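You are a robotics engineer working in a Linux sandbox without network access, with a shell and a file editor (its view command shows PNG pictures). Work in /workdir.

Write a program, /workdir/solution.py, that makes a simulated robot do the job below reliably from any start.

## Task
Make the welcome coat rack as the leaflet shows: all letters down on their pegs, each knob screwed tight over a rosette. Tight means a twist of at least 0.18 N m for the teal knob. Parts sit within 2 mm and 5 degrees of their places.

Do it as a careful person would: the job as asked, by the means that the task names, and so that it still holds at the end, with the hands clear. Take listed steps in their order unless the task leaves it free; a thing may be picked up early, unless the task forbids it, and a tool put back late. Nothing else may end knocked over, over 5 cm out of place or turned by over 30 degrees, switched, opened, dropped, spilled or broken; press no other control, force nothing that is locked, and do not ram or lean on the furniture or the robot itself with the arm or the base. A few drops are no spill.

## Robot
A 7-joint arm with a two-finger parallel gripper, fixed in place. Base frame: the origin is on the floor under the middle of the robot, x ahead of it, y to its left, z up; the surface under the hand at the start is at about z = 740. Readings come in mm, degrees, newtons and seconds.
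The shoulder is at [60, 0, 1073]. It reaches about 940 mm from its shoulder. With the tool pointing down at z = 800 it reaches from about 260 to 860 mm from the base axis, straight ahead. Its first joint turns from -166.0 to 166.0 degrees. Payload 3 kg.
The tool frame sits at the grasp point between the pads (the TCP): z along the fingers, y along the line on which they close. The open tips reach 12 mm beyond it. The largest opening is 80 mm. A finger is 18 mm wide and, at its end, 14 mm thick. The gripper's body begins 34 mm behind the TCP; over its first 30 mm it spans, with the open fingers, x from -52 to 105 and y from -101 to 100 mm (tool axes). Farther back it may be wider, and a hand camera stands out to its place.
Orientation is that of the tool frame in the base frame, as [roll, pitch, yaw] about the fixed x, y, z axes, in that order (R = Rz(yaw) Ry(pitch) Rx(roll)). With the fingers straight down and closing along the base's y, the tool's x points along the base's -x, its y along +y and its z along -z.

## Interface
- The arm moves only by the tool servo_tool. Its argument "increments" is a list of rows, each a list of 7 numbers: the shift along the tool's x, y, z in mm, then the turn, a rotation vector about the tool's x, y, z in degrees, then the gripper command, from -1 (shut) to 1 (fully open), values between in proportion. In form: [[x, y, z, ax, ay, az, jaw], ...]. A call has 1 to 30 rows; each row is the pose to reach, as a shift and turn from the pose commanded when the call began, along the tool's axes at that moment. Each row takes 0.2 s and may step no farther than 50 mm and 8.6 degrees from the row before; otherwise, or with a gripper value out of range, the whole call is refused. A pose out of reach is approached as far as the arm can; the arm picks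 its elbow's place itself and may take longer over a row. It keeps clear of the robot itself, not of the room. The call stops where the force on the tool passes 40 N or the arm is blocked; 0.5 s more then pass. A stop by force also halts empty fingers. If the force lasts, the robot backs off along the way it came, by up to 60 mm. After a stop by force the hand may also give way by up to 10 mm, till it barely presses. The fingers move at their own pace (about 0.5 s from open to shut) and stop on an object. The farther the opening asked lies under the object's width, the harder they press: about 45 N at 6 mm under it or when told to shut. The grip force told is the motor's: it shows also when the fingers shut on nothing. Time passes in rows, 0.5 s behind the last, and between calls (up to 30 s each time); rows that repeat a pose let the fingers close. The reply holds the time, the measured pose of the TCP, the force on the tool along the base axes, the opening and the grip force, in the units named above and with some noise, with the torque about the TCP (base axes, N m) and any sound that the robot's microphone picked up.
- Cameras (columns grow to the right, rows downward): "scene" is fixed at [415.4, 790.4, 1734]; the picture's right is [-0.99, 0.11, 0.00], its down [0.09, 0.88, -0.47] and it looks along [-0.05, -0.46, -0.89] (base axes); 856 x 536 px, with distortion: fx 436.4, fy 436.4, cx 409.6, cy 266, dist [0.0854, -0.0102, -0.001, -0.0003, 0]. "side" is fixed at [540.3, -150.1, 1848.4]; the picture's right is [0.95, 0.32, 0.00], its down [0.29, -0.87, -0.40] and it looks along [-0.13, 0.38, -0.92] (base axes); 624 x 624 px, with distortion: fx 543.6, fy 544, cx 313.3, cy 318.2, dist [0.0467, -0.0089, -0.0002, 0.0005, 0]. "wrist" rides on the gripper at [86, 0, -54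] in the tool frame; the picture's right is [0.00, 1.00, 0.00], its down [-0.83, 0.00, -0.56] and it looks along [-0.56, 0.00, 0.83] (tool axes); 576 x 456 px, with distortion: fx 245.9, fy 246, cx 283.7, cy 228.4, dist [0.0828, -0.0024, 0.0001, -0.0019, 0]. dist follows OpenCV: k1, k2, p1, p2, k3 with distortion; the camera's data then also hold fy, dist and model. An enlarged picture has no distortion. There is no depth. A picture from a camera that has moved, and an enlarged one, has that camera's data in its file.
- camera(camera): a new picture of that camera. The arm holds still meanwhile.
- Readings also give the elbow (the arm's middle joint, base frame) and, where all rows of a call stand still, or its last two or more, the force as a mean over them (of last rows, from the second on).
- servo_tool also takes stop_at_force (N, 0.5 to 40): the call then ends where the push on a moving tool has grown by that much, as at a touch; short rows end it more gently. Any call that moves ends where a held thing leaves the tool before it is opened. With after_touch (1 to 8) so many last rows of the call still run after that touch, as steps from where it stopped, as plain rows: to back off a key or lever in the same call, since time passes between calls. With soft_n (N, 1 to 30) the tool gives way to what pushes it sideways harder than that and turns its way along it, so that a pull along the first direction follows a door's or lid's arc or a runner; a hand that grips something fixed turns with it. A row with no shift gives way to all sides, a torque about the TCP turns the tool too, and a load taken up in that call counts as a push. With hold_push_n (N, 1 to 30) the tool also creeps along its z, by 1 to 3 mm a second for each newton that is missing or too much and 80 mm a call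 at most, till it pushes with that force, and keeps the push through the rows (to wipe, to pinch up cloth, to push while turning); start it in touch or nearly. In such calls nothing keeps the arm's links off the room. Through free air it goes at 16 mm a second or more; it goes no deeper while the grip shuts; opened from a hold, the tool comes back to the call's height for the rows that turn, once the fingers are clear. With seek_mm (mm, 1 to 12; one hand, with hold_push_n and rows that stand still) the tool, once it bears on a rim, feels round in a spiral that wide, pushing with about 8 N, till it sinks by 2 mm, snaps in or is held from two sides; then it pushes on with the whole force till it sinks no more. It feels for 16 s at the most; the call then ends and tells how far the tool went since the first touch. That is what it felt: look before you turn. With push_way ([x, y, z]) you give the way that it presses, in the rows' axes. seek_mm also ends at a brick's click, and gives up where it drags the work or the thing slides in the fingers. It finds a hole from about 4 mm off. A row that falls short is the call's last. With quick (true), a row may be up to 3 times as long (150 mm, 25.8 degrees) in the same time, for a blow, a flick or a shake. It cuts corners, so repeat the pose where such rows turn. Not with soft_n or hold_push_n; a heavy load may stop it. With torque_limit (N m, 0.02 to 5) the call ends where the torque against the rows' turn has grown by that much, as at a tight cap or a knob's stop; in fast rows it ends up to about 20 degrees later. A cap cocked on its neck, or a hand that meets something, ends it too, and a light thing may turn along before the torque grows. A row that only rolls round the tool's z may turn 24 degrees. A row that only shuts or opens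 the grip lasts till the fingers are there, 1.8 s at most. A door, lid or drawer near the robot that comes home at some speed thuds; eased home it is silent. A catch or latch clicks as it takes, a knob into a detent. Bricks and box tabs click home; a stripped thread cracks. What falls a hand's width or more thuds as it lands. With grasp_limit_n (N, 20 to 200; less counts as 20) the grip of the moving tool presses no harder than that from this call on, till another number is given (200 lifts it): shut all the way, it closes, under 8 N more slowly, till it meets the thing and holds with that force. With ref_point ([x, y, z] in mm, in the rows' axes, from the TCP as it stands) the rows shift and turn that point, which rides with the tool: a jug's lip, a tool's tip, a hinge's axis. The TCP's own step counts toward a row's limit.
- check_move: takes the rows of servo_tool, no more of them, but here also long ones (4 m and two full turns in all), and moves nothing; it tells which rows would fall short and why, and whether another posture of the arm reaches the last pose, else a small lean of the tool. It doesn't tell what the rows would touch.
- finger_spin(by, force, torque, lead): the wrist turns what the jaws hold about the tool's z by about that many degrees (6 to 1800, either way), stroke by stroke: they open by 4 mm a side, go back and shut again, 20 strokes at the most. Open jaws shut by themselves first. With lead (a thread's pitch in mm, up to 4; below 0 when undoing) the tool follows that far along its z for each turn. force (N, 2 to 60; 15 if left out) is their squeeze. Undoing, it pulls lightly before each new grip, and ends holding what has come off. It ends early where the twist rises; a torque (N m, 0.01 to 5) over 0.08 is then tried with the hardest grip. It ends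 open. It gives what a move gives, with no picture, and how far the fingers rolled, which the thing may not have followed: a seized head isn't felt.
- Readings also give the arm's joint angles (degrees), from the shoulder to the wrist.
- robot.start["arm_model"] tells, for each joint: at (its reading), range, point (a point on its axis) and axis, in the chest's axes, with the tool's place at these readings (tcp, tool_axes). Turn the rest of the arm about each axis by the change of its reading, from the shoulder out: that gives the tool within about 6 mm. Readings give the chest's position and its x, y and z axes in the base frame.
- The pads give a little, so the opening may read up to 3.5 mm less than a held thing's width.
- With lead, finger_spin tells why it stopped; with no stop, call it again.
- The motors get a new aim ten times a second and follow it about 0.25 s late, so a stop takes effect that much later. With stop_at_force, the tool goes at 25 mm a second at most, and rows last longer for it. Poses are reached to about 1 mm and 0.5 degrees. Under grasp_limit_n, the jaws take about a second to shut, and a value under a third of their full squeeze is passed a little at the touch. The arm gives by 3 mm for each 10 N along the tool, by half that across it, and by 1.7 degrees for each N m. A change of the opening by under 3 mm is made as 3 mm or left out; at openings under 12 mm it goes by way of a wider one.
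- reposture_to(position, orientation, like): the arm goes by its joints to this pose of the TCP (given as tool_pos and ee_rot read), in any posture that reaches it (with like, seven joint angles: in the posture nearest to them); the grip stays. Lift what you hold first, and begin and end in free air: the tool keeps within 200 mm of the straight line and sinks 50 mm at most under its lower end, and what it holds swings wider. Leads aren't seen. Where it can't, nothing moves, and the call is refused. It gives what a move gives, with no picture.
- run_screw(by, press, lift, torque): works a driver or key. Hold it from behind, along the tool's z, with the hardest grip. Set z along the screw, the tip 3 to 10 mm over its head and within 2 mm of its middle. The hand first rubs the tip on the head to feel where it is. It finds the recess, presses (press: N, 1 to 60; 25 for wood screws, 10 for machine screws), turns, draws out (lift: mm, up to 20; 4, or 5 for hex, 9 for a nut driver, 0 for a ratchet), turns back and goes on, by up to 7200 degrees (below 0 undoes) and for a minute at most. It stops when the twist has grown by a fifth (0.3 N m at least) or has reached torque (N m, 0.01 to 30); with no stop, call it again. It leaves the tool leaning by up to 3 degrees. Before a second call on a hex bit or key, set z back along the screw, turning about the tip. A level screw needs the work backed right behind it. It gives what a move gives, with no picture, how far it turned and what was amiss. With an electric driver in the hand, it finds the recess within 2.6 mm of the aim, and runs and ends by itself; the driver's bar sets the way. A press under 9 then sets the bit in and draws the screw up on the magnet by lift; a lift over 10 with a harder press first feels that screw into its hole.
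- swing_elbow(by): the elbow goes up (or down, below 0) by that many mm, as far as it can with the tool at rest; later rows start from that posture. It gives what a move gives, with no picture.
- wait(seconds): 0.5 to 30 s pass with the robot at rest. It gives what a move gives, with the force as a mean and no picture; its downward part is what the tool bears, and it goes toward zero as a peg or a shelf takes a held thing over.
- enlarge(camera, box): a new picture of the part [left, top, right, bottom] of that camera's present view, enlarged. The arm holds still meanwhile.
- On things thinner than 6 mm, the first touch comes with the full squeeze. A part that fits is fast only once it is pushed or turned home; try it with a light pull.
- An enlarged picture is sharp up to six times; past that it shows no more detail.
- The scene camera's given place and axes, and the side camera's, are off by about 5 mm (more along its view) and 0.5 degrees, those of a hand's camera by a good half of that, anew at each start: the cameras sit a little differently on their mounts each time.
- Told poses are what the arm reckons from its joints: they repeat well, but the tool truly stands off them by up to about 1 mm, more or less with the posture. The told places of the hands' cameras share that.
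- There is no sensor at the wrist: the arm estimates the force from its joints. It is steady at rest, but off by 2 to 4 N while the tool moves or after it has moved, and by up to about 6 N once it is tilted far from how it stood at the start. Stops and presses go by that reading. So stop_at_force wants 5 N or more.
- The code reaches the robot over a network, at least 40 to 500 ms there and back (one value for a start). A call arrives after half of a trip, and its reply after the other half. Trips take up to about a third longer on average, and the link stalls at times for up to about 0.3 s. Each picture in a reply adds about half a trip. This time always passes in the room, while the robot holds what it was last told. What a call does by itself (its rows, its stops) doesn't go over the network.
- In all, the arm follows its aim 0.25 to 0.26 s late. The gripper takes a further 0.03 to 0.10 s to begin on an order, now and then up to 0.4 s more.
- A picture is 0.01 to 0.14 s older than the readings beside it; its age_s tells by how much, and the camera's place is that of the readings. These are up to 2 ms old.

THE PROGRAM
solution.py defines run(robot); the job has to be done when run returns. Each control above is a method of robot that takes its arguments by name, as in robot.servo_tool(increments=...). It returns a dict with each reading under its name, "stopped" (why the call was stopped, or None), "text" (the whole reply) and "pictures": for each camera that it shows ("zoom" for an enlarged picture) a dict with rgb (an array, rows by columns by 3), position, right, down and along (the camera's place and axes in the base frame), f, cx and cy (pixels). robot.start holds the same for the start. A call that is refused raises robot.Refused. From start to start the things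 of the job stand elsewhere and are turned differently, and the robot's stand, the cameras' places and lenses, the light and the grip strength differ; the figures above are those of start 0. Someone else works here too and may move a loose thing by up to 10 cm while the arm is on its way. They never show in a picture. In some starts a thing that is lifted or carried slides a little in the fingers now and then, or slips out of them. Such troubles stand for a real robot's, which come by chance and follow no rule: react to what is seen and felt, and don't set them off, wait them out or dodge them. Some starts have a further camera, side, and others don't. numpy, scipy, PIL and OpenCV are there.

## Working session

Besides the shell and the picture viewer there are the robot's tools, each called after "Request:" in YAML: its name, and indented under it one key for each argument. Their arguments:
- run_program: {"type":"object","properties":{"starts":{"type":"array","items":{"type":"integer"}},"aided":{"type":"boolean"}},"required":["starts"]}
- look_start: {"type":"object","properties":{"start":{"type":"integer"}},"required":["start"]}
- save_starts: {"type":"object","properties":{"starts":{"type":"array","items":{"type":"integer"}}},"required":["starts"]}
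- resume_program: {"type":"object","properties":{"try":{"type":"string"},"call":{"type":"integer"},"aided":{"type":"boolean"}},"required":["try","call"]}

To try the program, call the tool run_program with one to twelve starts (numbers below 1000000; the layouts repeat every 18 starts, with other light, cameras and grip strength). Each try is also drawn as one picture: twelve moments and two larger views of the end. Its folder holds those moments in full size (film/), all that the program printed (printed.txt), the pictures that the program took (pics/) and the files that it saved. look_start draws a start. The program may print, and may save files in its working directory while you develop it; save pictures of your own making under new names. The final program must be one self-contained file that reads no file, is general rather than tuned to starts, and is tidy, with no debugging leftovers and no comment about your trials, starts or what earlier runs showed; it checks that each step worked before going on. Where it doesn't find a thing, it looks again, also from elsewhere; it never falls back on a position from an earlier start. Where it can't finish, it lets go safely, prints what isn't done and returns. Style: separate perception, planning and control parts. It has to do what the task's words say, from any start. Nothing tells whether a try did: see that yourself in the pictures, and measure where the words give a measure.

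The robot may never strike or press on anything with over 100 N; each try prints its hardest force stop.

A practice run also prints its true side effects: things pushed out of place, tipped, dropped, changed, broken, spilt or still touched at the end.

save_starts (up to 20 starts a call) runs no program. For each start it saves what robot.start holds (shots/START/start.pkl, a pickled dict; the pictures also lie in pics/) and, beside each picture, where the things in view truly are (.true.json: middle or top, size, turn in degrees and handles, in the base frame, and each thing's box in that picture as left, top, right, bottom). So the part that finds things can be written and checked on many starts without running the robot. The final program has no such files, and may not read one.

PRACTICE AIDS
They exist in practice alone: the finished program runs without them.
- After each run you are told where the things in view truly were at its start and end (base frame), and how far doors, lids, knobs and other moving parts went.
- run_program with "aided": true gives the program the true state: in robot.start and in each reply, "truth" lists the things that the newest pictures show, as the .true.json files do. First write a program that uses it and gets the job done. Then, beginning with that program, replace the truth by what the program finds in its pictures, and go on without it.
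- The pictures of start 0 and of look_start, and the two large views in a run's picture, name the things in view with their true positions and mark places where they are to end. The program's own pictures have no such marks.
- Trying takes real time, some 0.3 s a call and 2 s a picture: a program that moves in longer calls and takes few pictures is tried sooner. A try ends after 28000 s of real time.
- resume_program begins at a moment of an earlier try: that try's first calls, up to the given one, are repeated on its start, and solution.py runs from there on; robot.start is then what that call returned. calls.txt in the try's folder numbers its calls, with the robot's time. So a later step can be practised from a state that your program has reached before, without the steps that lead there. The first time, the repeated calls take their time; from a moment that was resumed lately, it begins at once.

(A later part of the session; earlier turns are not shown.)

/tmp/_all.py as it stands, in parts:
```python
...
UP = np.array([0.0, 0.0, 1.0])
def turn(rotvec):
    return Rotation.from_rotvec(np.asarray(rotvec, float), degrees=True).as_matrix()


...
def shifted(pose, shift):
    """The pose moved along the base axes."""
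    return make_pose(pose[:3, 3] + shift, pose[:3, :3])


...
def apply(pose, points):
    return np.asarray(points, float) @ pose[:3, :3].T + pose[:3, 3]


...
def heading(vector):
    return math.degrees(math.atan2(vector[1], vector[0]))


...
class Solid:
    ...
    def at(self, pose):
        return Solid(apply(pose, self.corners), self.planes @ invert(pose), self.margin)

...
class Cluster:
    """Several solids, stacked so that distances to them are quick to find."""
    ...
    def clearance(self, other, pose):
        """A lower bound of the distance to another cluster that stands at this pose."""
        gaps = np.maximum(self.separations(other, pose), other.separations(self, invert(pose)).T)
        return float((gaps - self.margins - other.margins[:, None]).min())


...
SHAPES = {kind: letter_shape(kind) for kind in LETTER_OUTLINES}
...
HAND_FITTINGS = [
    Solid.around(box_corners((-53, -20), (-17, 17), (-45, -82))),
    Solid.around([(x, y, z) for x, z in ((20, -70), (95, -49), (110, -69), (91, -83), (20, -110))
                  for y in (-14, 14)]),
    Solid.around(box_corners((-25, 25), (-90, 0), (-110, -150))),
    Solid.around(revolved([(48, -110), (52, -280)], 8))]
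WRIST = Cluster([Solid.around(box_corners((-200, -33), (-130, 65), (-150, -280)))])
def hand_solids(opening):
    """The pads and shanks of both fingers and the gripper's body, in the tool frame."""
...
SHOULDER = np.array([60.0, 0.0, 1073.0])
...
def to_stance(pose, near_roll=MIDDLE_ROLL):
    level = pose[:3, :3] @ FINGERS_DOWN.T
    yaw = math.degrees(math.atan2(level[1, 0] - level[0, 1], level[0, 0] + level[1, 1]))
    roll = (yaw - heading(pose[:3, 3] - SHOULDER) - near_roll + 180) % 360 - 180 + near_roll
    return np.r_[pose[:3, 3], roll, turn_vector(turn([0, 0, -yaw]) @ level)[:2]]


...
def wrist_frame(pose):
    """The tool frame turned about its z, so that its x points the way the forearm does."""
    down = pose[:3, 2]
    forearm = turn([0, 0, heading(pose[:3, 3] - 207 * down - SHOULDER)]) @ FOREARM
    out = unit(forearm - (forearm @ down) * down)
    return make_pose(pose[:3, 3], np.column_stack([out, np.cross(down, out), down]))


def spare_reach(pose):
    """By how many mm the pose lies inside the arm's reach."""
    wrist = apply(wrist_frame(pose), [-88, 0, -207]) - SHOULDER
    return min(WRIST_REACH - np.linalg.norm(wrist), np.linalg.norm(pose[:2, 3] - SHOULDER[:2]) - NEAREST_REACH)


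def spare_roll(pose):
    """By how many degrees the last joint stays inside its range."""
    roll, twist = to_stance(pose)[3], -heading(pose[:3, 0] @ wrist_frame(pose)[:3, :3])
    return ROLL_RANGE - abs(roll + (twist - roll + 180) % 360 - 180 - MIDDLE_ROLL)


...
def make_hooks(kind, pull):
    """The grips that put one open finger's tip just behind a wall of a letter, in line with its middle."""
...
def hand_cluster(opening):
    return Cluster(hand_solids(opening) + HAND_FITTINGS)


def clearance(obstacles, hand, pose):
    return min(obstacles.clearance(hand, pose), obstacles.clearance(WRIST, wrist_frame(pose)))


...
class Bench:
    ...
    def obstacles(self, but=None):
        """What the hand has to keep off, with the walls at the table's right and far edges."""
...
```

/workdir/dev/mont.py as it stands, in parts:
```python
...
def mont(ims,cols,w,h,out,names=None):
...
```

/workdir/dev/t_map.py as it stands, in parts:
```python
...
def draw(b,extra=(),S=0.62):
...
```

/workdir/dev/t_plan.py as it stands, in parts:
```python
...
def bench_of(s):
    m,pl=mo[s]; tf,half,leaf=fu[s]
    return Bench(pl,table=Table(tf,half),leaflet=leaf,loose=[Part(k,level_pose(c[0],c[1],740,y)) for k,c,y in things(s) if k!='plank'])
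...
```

```bash
cd /workdir/dev; cat > t_hook.py <<'E'
from t_map import *
ims=[]
for s,k in ((1,'E'),(16,'E')):
    b=bench_of(s); p=max((p for p in b.loose if p.kind==k),key=lambda p:np.linalg.norm(p.pose[:2,3]-SHOULDER[:2]))
    b.loose=[p]; ob=b.obstacles(but=p); body=Cluster([SHAPES[k].solid]); out=heading(p.pose[:3,3]-SHOULDER); allr=[]
    for bearing in (0,25,-25,50,-50,-75):
        pull=-turn([0,0,out+bearing])[:,0]; rows=[]
        for g in make_hooks(k,pull@p.pose[:3,:3]):
            T=p.pose@g.pose; st=to_stance(T); r=(spare_reach(T),spare_roll(T),ob.clearance(hand_cluster(80.),T),ob.clearance(WRIST,wrist_frame(T)),clearance(ob,hand_cluster(80.),shifted(T,42*UP)),clearance(ob,hand_cluster(80.),shifted(T,20*pull)))
            rows.append((min(r[:5]),*r,st[3],-st[5])); allr.append((min(r[:5]),T))
        print(s,bearing,[int(ob.clearance(body,shifted(p.pose,d*pull))) for d in (0,20,40)],[tuple(int(x) for x in r[1:]) for r in sorted(rows,reverse=True)[:2]])
    T=max(allr,key=lambda x:x[0])[1]
    ims.append(draw(b,[x.at(T).corners for x in hand_solids(80)+HAND_FITTINGS]+[apply(wrist_frame(T),WRIST.corners)]))
mont(ims,2,900,640,'/tmp/m.png')
E
python3 t_hook.py
```

```text
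1 0 [27, 20, 13] [(-6, 12, -13, 3, -13, -19, 366, 34), (-13, 37, -4, 0, -4, -11, 356, 34)]
1 25 [27, 12, -1] [(-3, 27, 1, 7, 1, -12, 361, 35), (2, 2, -6, 5, -6, -20, 371, 35)]
1 -25 [27, 28, 30] [(-22, 47, -15, -8, -15, -13, 353, 35), (-14, 21, -25, 0, -25, -23, 363, 34)]
1 50 [27, 8, -10] [(6, 16, 6, 3, 6, -12, 365, 34), (-1, 42, 15, -3, 15, -3, 355, 35)]
1 -50 [27, 37, 47] [(-24, 77, -13, -8, -13, -7, 339, 34), (-12, 57, -26, -11, -26, -16, 349, 34)]
1 -75 [27, 43, 59] [(-21, 113, -19, 0, -19, -2, 324, 45), (-7, 103, -24, -22, -24, -18, 334, 45)]
16 0 [26, 19, 12] [(-8, 37, -1, 0, -1, -8, 356, 35), (-1, 12, -9, 2, -9, -16, 366, 35)]
16 25 [26, 12, -2] [(4, 27, 6, 7, 6, -7, 360, 35), (9, 3, 0, 6, 0, -14, 370, 35)]
16 -25 [26, 28, 29] [(-12, 69, -3, -3, -3, -12, 343, 35), (-1, 47, -15, -8, -15, -13, 352, 35)]
16 50 [26, 7, -11] [(24, 7, 5, 11, 5, -13, 364, 45), (15, 17, 12, 3, 12, -5, 364, 35)]
16 -50 [26, 36, 46] [(-7, 110, -1, -8, -1, -5, 328, 45), (-2, 78, -7, -8, -7, -7, 338, 35)]
16 -75 [26, 42, 58] [(-6, 114, -8, 1, -8, 4, 324, 45), (0, 85, -14, -2, -14, 0, 333, 34)]
```

View /tmp/m.png

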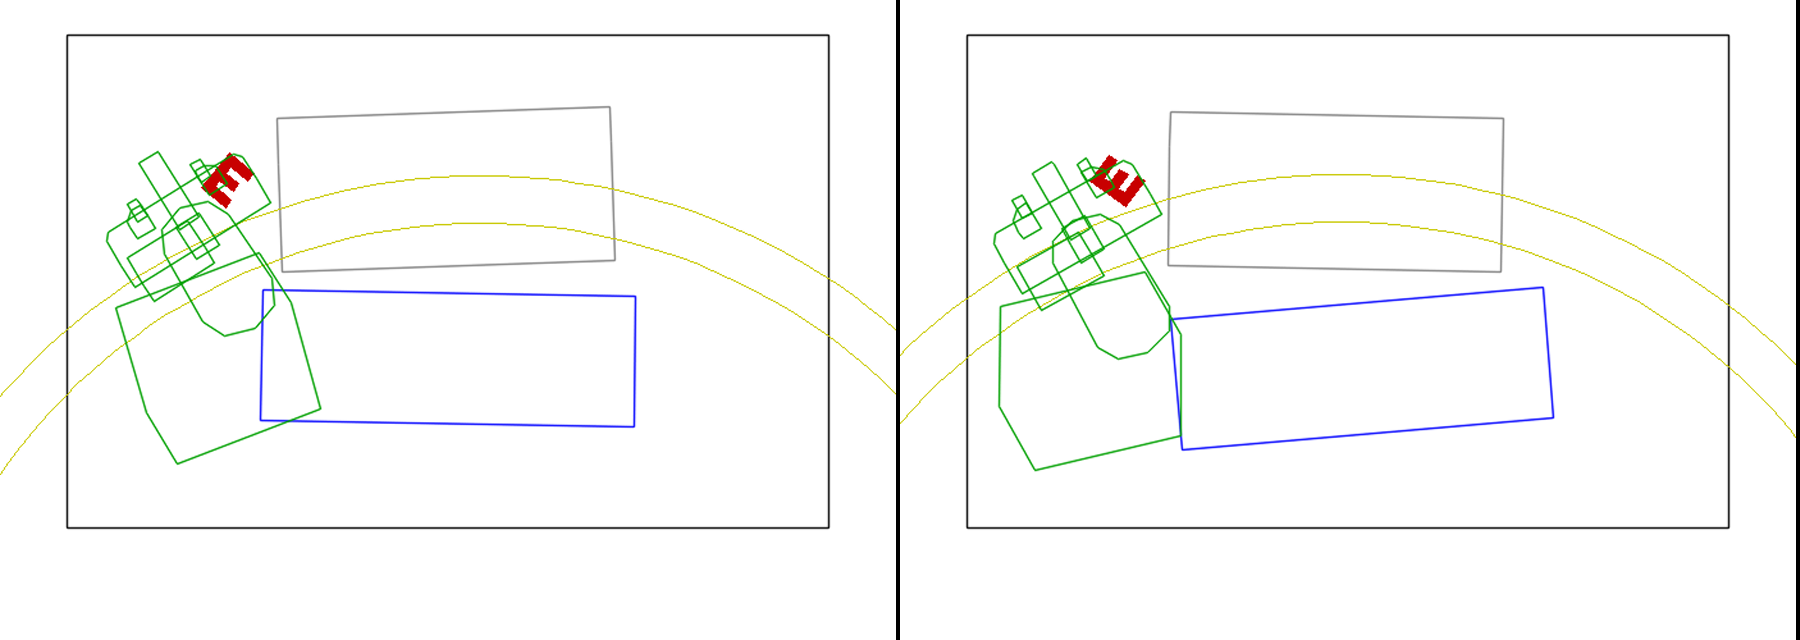

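```bash
cd /workdir && ls -la . src dev && cat build.sh && cat src/a_geometry.py src/b_shapes.py
```

```text
.:
total 100
drwxr-xr-x  9 agent agent  4096 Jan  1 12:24 .
drwxr-xr-x 22 root  root   4096 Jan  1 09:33 ..
drwxr-xr-x  2 agent agent  4096 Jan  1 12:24 __pycache__
-rwxr-xr-x  1 agent agent   271 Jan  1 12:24 build.sh
drwxr-xr-x  3 agent agent  4096 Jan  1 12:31 dev
drwxr-xr-x  2 agent agent  4096 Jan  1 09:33 pics
drwxr-xr-x 27 agent agent  4096 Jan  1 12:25 runs
drwxr-xr-x 20 agent agent  4096 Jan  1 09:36 shots
-rw-r--r--  1 agent agent 53658 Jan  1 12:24 solution.py
drwxr-xr-x  2 agent agent  4096 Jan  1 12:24 src
drwxr-xr-x  3 agent agent  4096 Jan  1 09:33 start0
-rw-r--r--  1 agent agent   241 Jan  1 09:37 truth.py

dev:
total 136
drwxr-xr-x 3 agent agent 4096 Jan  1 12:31 .
drwxr-xr-x 9 agent agent 4096 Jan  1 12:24 ..
-rw-r--r-- 1 agent agent 3682 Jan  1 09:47 ba_plank.pkl
-rw-r--r-- 1 agent agent 3147 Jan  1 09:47 ba_plank.py
-rw-r--r-- 1 agent agent 3079 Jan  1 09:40 base.py
-rw-r--r-- 1 agent agent 4478 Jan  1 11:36 calib.pkl
-rw-r--r-- 1 agent agent  723 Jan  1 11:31 data.py
drwxr-xr-x 2 agent agent 4096 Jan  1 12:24 exp
-rw-r--r-- 1 agent agent 6782 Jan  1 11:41 furn.pkl
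-rw-r--r-- 1 agent agent 2555 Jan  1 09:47 geo.py
-rw-r--r-- 1 agent agent 1523 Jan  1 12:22 lib.py
-rw-r--r-- 1 agent agent  918 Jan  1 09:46 mont.py
-rw-r--r-- 1 agent agent 5954 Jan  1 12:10 mount.pkl
-rw-r--r-- 1 agent agent 2339 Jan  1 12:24 shim.py
-rw-r--r-- 1 agent agent 1698 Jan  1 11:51 t_hand.py
-rw-r--r-- 1 agent agent 1118 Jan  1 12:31 t_hook.py
-rw-r--r-- 1 agent agent  947 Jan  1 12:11 t_knob.py
-rw-r--r-- 1 agent agent  991 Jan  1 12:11 t_knob2.py
-rw-r--r-- 1 agent agent 1783 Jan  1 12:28 t_map.py
-rw-r--r-- 1 agent agent  631 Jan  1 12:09 t_off.py
-rw-r--r-- 1 agent agent  514 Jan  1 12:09 t_off2.py
-rw-r--r-- 1 agent agent 1062 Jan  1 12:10 t_off3.py
-rw-r--r-- 1 agent agent  857 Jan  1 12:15 t_parts.py
-rw-r--r-- 1 agent agent 2098 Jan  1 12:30 t_plan.py
-rw-r--r-- 1 agent agent 1057 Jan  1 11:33 t_plank.py
-rw-r--r-- 1 agent agent 1932 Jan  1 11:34 t_plank2.py
-rw-r--r-- 1 agent agent  991 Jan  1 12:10 t_ring.py
-rw-r--r-- 1 agent agent 2985 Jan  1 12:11 t_ring2.py
-rw-r--r-- 1 agent agent 1642 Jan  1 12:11 t_ring3.py
-rw-r--r-- 1 agent agent  508 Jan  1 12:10 t_rk.py
-rw-r--r-- 1 agent agent 1132 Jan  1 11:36 t_survey.py

src:
total 72
drwxr-xr-x 2 agent agent  4096 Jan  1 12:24 .
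drwxr-xr-x 9 agent agent  4096 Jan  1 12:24 ..
-rw-r--r-- 1 agent agent  6038 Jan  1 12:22 a_geometry.py
-rw-r--r-- 1 agent agent  9900 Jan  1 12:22 b_shapes.py
-rw-r--r-- 1 agent agent 16974 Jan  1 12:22 c_perception.py
-rw-r--r-- 1 agent agent 16548 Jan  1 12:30 d_planning.py
-rw-r--r-- 1 agent agent  3063 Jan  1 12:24 e_control.py
#!/bin/bash
# build.sh [final | dev | exp FILE]
cd /workdir
case "$1" in
 final) cat src/*.py > solution.py;;
 exp) cat src/[a-e]_*.py $2 dev/shim.py > solution.py;;
 *) cat src/*.py dev/shim.py > solution.py;;
esac
python3 -m py_compile solution.py && wc -l solution.py
"""Assembles the WELCOME coat rack: letters on their pegs, then rosettes, then knobs.

The file has five parts: geometry, shapes, perception, planning and control, and ends with the job
itself. Lengths are in mm, angles in degrees, and poses are 4 x 4 matrices in the base frame.
"""
import collections
import functools
import itertools
import math
from dataclasses import dataclass, field

import cv2
import numpy as np
from scipy.ndimage import gaussian_filter1d, map_coordinates
from scipy.optimize import least_squares
from scipy.spatial import ConvexHull
from scipy.spatial.transform import Rotation


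# ======================================================================================
# Geometry
# ======================================================================================

UP = np.array([0.0, 0.0, 1.0])


def turn(rotvec):
    return Rotation.from_rotvec(np.asarray(rotvec, float), degrees=True).as_matrix()


def turn_vector(rotation):
    return Rotation.from_matrix(rotation).as_rotvec(degrees=True)


def make_pose(position, rotation=None):
    pose = np.eye(4)
    pose[:3, 3] = position
    if rotation is not None:
        pose[:3, :3] = rotation
    return pose


def level_pose(x, y, z, yaw=0.0):
    return make_pose([x, y, z], turn([0, 0, yaw]))


def shifted(pose, shift):
    """The pose moved along the base axes."""
    return make_pose(pose[:3, 3] + shift, pose[:3, :3])


def nudged(pose, step):
    """The pose shifted along (step[:3]) and turned about (step[3:]) its own axes."""
    return pose @ make_pose(step[:3], turn(step[3:]))


def step_between(start, end):
    """The step by which nudged() takes start to end."""
    change = invert(start) @ end
    return np.r_[change[:3, 3], turn_vector(change[:3, :3])]


def invert(pose):
    return make_pose(-pose[:3, :3].T @ pose[:3, 3], pose[:3, :3].T)


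def apply(pose, points):
    return np.asarray(points, float) @ pose[:3, :3].T + pose[:3, 3]


def unit(vectors):
    return vectors / np.maximum(np.linalg.norm(vectors, axis=-1, keepdims=True), 1e-9)


def heading(vector):
    return math.degrees(math.atan2(vector[1], vector[0]))


def angle_between(a, b):
    return math.degrees(math.acos(np.clip(unit(a) @ unit(b), -1, 1)))


def level_distance(a, b):
    return float(np.linalg.norm(a[:2, 3] - b[:2, 3]))


def at_height(points, z):
    return np.c_[points, np.full(len(points), float(z))]


def arc(rx, ry, start=0.0, end=360.0, count=48, centre=(0.0, 0.0)):
    angles = np.radians(np.linspace(start, end, count, endpoint=abs(end - start) < 360))
    return np.c_[rx * np.cos(angles), ry * np.sin(angles)] + centre


def box_corners(xs, ys, zs):
    return np.array(list(itertools.product(xs, ys, zs)), float)


def along_loop(corners, spacing):
    """Evenly spaced places on a closed polygon, each as (side number, share of that side)."""
    lengths = np.linalg.norm(np.roll(corners, -1, axis=0) - corners, axis=1)
    ends = np.r_[0, np.cumsum(lengths)]
    places = np.arange(spacing / 2, ends[-1], spacing)
    side = np.searchsorted(ends, places, side="right") - 1
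    return side, ((places - ends[side]) / lengths[side])[:, None]


def loop_points(corners, spacing):
    """Evenly spaced points of a closed polygon, with its direction at each."""
    side, share = along_loop(corners, spacing)
    steps = (np.roll(corners, -1, axis=0) - corners)[side]
    return corners[side] + share * steps, unit(steps)


def revolved(profile, count, centre=(0.0, 0.0)):
    """Points of the surface that a list of (radius, height) sweeps about an upright axis."""
    return np.vstack([at_height(arc(r, r, count=count, centre=centre), z) for r, z in profile])


@dataclass
class Solid:
    """A convex body: its corners, the planes that bound it, and a margin all round."""
    corners: np.ndarray
    planes: np.ndarray
    margin: float = 0.0

    @classmethod
    def around(cls, points):
        hull = ConvexHull(points)
        return cls(hull.points[hull.vertices], np.unique(hull.equations.round(4), axis=0))

    def at(self, pose):
        return Solid(apply(pose, self.corners), self.planes @ invert(pose), self.margin)

    def grown(self, margin):
        return Solid(self.corners, self.planes, self.margin + margin)

    def heights(self, points):
        return points @ self.planes[:, :3].T + self.planes[:, 3] - self.margin

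    def distance(self, points):
        """A lower bound of each point's distance from the body; negative inside it."""
        return self.heights(points).max(axis=-1)

    def hides(self, points, eye):
        """For each point, whether the body lies between it and the eye."""
        near, far = self.heights(points), self.heights(eye)
        with np.errstate(divide="ignore", invalid="ignore"):
            crossing = near / (near - far)
        enter = np.where(near > 0, np.where(far > 0, np.inf, crossing), 0).max(axis=1)
        leave = np.where((near <= 0) & (far > 0), crossing, 1).min(axis=1)
        return enter < leave


class Cluster:
    """Several solids, stacked so that distances to them are quick to find."""

    def __init__(self, solids):
        self.corners = np.vstack([solid.corners for solid in solids])
        self.planes = np.vstack([solid.planes for solid in solids])
        self.margins = np.array([solid.margin for solid in solids])
        self.first_corners = np.cumsum([0] + [len(solid.corners) for solid in solids[:-1]])
        self.first_planes = np.cumsum([0] + [len(solid.planes) for solid in solids[:-1]])

    def separations(self, other, pose):
        heights = apply(pose, other.corners) @ self.planes[:, :3].T + self.planes[:, 3]
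        return np.maximum.reduceat(np.minimum.reduceat(heights, other.first_corners), self.first_planes, 1)

    def clearance(self, other, pose):
        """A lower bound of the distance to another cluster that stands at this pose."""
        gaps = np.maximum(self.separations(other, pose), other.separations(self, invert(pose)).T)
        return float((gaps - self.margins - other.margins[:, None]).min())


# ======================================================================================
# Shapes: what the kit, the leaflet and the hand look like
# ======================================================================================

class Slab:
    """Flat-topped material inside closed outlines, which have the material on their left."""

    def __init__(self, outlines, top, rounding, bottom=0.0, spacing=2.0, slack=0.25, crease=False):
        samples = [loop_points(outline, spacing) for outline in outlines]
        self.points, self.along = (np.vstack(column) for column in zip(*samples))
        self.out = self.along[:, ::-1] * [1, -1]
        self.top, self.bottom, self.rounding = top, bottom, rounding
        self.slack, self.crease = slack, crease
        self.origin = self.points.min(axis=0) - 3
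        self.cells = np.zeros(self.cell(self.points.max(axis=0) + 3)[::-1], np.uint8)
        cv2.fillPoly(self.cells, [self.cell(outline) for outline in outlines], 1)

    def cell(self, points):
        return np.round(2 * (points - self.origin)).astype(np.int32)

    def covers(self, points):
        cells = np.clip(self.cell(points), 0, np.array(self.cells.shape[::-1]) - 1)
        return self.cells[cells[..., 1], cells[..., 0]] > 0

    def edges(self, eye):
        """Points and directions of the edges that an eye at this place sees."""
        sight = eye - at_height(self.points, self.top)
        lean = np.arctan2(-(sight[:, :2] * self.out).sum(axis=1), sight[:, 2])
        facing = lean < 0
        rim = np.where(facing, math.pi / 4, lean)
        upper = np.c_[self.points + self.out * self.rounding * (np.cos(rim)[:, None] - 1),
                      self.top + self.rounding * (np.sin(rim) - 1)]
        lower = at_height(self.points, self.bottom)
        rise = (eye - lower)[:, :2] * (self.top - self.bottom) / (eye[2] - self.bottom)
        shaded = self.covers(self.points + self.out + rise * np.linspace(0, 1.1, 6)[:, None, None])
        see_upper = ~facing | (self.crease & (lean < -0.3))
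        see_lower = facing & ~shaded.any(axis=0)
        along = at_height(self.along, 0)
        return (np.vstack([upper[see_upper], lower[see_lower]]),
                np.vstack([along[see_upper], along[see_lower]]))


class Turned:
    """A convex solid of revolution, seen by its silhouette."""

    def __init__(self, profile, centre=(0.0, 0.0), spacing=2.0, slack=0.25):
        self.points = revolved(profile, 40, centre)
        self.spacing, self.slack = spacing, slack

    def edges(self, eye):
        sight = self.points - eye
        middle = sight.mean(axis=0)
        axes = np.linalg.svd(middle[None])[2]
        flat = sight @ axes[1:].T * (middle @ middle / (sight @ middle))[:, None]
        hull = cv2.convexHull(flat.astype(np.float32), returnPoints=False).ravel()
        side, share = along_loop(flat[hull], self.spacing)
        first, second = self.points[hull[side]], self.points[np.roll(hull, -1)[side]]
        return first + share * (second - first), unit(second - first)


class Line:
    """A closed line that shows from everywhere above, such as the rim of a hole."""

    def __init__(self, corners, spacing=1.5, slack=0.25):
        self.points, self.along = loop_points(corners, spacing)
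        self.slack = slack

    def edges(self, _eye):
        return self.points, self.along


@dataclass
class Shape:
    """A thing's edges and its convex hull, in its own frame."""
    pieces: list
    corners: np.ndarray
    screens: list = field(default_factory=list)

    def __post_init__(self):
        self.solid = Solid.around(self.corners)

    def edges(self, eye):
        found = [piece.edges(eye) for piece in self.pieces]
        points, along = (np.vstack(column) for column in zip(*found))
        slack = np.concatenate([np.full(len(f[0]), p.slack) for f, p in zip(found, self.pieces)])
        seen = np.ones(len(points), bool)
        for screen in self.screens:
            seen &= ~screen.hides(points, eye)
        return points[seen], along[seen], slack[seen]


def mirrored(right_half):
    """A whole outline from its right half, which starts and ends on the axis of symmetry."""
    half = np.array(right_half, float)
    return np.vstack([half, half[-2:0:-1] * [-1, 1]])


def ring(radius, height, centre=(0.0, 0.0)):
    return Line(at_height(arc(radius, radius, centre=centre), height))


LETTER_THICKNESS = 16.0
LETTER_OUTLINES = {
    "W": [mirrored([(0, -5.3), (10.0, -28), (21.2, -28), (35.8, 28), (22.1, 28), (13.8, -3.7),
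                    (3.9, 18.7), (0, 18.7)])],
    "E": [np.array([(-20.6, -28), (19.5, -28), (19.5, -15.9), (-7.45, -15.9), (-7.45, -6.05),
                    (13.6, -6.05), (13.6, 6.05), (-7.45, 6.05), (-7.45, 15.9), (19.5, 15.9),
                    (19.5, 28), (-20.6, 28)])],
    "L": [np.array([(-18.8, -28), (18.25, -28), (18.25, -15.8), (-5.65, -15.8), (-5.65, 28),
                    (-18.8, 28)])],
    "C": [np.vstack([arc(25.95, 28.0, 30.8, 329.2), arc(12.95, 14.9, 331, 29)])],
    "O": [arc(27.1, 28.05), arc(13.85, 14.85)[::-1]],
    "M": [mirrored([(0, -17.5), (3.2, -17.5), (16.8, 5.0), (16.8, -28), (30.05, -28), (30.05, 28),
                    (15.1, 28), (0, 2.85)])],
}
LETTER_HOLES = {
    "W": [(-26.27, 18.5), (26.27, 18.5)],
    "E": [(-14, -21.5), (-14, 21.5)],
    "L": [(-12.25, 21.5), (11.25, -22)],
    "C": [(0, -21.5), (0, 21.5)],
    "O": [(-20.5, 0), (20.5, 0)],
    "M": [(-23.5, -21.5), (23.5, -21.5)],
}


def letter_shape(kind):
    outlines = LETTER_OUTLINES[kind]
    holes = [ring(3.08, LETTER_THICKNESS, centre) for centre in LETTER_HOLES[kind]]
    hull = cv2.approxPolyDP(cv2.convexHull(outlines[0].astype(np.float32)), 0.5, True)[:, 0]
    return Shape([Slab(outlines, LETTER_THICKNESS, 0.8, crease=True), *holes],
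                 np.vstack([at_height(hull, 0), at_height(hull, LETTER_THICKNESS)]))


def rosette_shape():
    circle = arc(1, 1, count=144)
    scallop = circle * (1 + 0.029 * np.cos(12 * np.arctan2(circle[:, 1:], circle[:, :1])))
    creases = [Line(at_height(radius * scallop, z), spacing=3.0) for radius, z in ((21.16, 10), (17.12, 8.45))]
    return Shape([Slab([23.7 * scallop], 8.0, 0.0, bottom=0.85, crease=True), *creases, ring(3.34, 10.0)],
                 revolved([(24.4, 0), (24.4, 10)], 12))


KNOB_FOOT = [(10.55, 0), (8.9, 6)]
KNOB_NECK = [(8.6, 2), (8, 9), (9, 14)]
KNOB_BULB = [(8.8, 12.5), (12.9, 15.9), (17.3, 20.5), (18.05, 27.7), (15, 34), (5.35, 36.5)]


def knob_shape():
    screens = [Solid.around(revolved(p, 12)).grown(-0.2) for p in (KNOB_NECK, KNOB_BULB)]
    return Shape([Turned(KNOB_FOOT, spacing=1.0), Turned(KNOB_BULB, slack=0.5), ring(15, 34), ring(5.35, 36.5)],
                 revolved([(11, 0), (18.7, 21), (18.7, 29), (13, 37)], 8), screens)


SHAPES = {kind: letter_shape(kind) for kind in LETTER_OUTLINES}
SHAPES.update(rosette=rosette_shape(), knob=knob_shape())


@dataclass(eq=False)
class Part:
    kind: str
    pose: np.ndarray

    @property
    def solid(self):
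        return SHAPES[self.kind].solid.at(self.pose)


@dataclass(eq=False)
class Seat:
    """A place in the plank's frame (origin on its top face) and the kind of part that goes there."""
    kind: str
    place: tuple
    filled: bool = False


def leaflet_steps():
    """The seats, grouped and ordered as the steps of the leaflet."""
    word = [Seat(kind, (x, 35.0, 0.0)) for kind, x in
            zip("WELCOME", (-168.5, -103.0, -54.75, -0.5, 56.5, 123.5, 184.0))]
    studs = [(x, -41.0) for x in (-145.0, 0.0, 145.0)]
    return [word[:3], word[3:],
            [Seat("rosette", (*stud, 0.0)) for stud in studs],
            [Seat("knob", (*stud, 10.0)) for stud in studs]]


PLANK_HALF = np.array([235.0, 82.5])
PLANK_THICKNESS = 22.0
PEG = [(2.55, 0), (2.55, 13.75), (1.6, 15.3)]
STUD = [(3.1, 0), (3.1, 18.7), (2.1, 20.5)]
PINS = [(PEG, np.add(seat.place[:2], hole)) for step in leaflet_steps()[:2] for seat in step
        for hole in LETTER_HOLES[seat.kind]]
PINS += [(STUD, np.array(seat.place[:2])) for seat in leaflet_steps()[2]]


def plank_shape():
    notches = [arc(18, 18, start, start - 90, 6, PLANK_HALF * corner) for start, corner in
               ((270, (1, 1)), (360, (-1, 1)), (90, (-1, -1)), (180, (1, -1)))]
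    body = Slab([np.vstack(notches) - [0, 0.3]], 0.0, 3.2, bottom=-PLANK_THICKNESS, spacing=6.0, slack=0.6)
    return Shape([body, *(Turned(profile, centre) for profile, centre in PINS)],
                 box_corners(*(PLANK_HALF[:, None] * [-1, 1]), (-PLANK_THICKNESS, 0)))


PLANK = plank_shape()
PIN_SOLIDS = [Solid.around(revolved(profile, 4, centre)) for profile, centre in PINS]

LEAFLET_HALF_WIDTH = 210.0
LEAFLET = Solid.around([(x, y, z) for x in (-LEAFLET_HALF_WIDTH, LEAFLET_HALF_WIDTH)
                        for y, z in ((0, 0), (193, 0), (135, 265), (150, 265))])


FINGERTIP = 12.5
HAND_BODY = Solid.around(np.vstack([box_corners((-20, 20), (-93, 93), (-34,)),
                                    box_corners((-20, 20), (-101, 101), (-48, -110))]))
HAND_FITTINGS = [
    Solid.around(box_corners((-53, -20), (-17, 17), (-45, -82))),
    Solid.around([(x, y, z) for x, z in ((20, -70), (95, -49), (110, -69), (91, -83), (20, -110))
                  for y in (-14, 14)]),
    Solid.around(box_corners((-25, 25), (-90, 0), (-110, -150))),
    Solid.around(revolved([(48, -110), (52, -280)], 8))]
WRIST = Cluster([Solid.around(box_corners((-200, -33), (-130, 65), (-150, -280)))])


def hand_solids(opening):
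    """The pads and shanks of both fingers and the gripper's body, in the tool frame."""
    half = opening / 2
    pad = box_corners((-9, 9), (half, half + 14), (-6, FINGERTIP))
    shank = np.vstack([box_corners((-9, 9), (half, half + 14), (-4,)),
                       box_corners((-11, 11), (half, half + 26), (-22, -36))])
    return [Solid.around(block * [1, side, 1]) for side in (-1, 1) for block in (pad, shank)] + [HAND_BODY]
```

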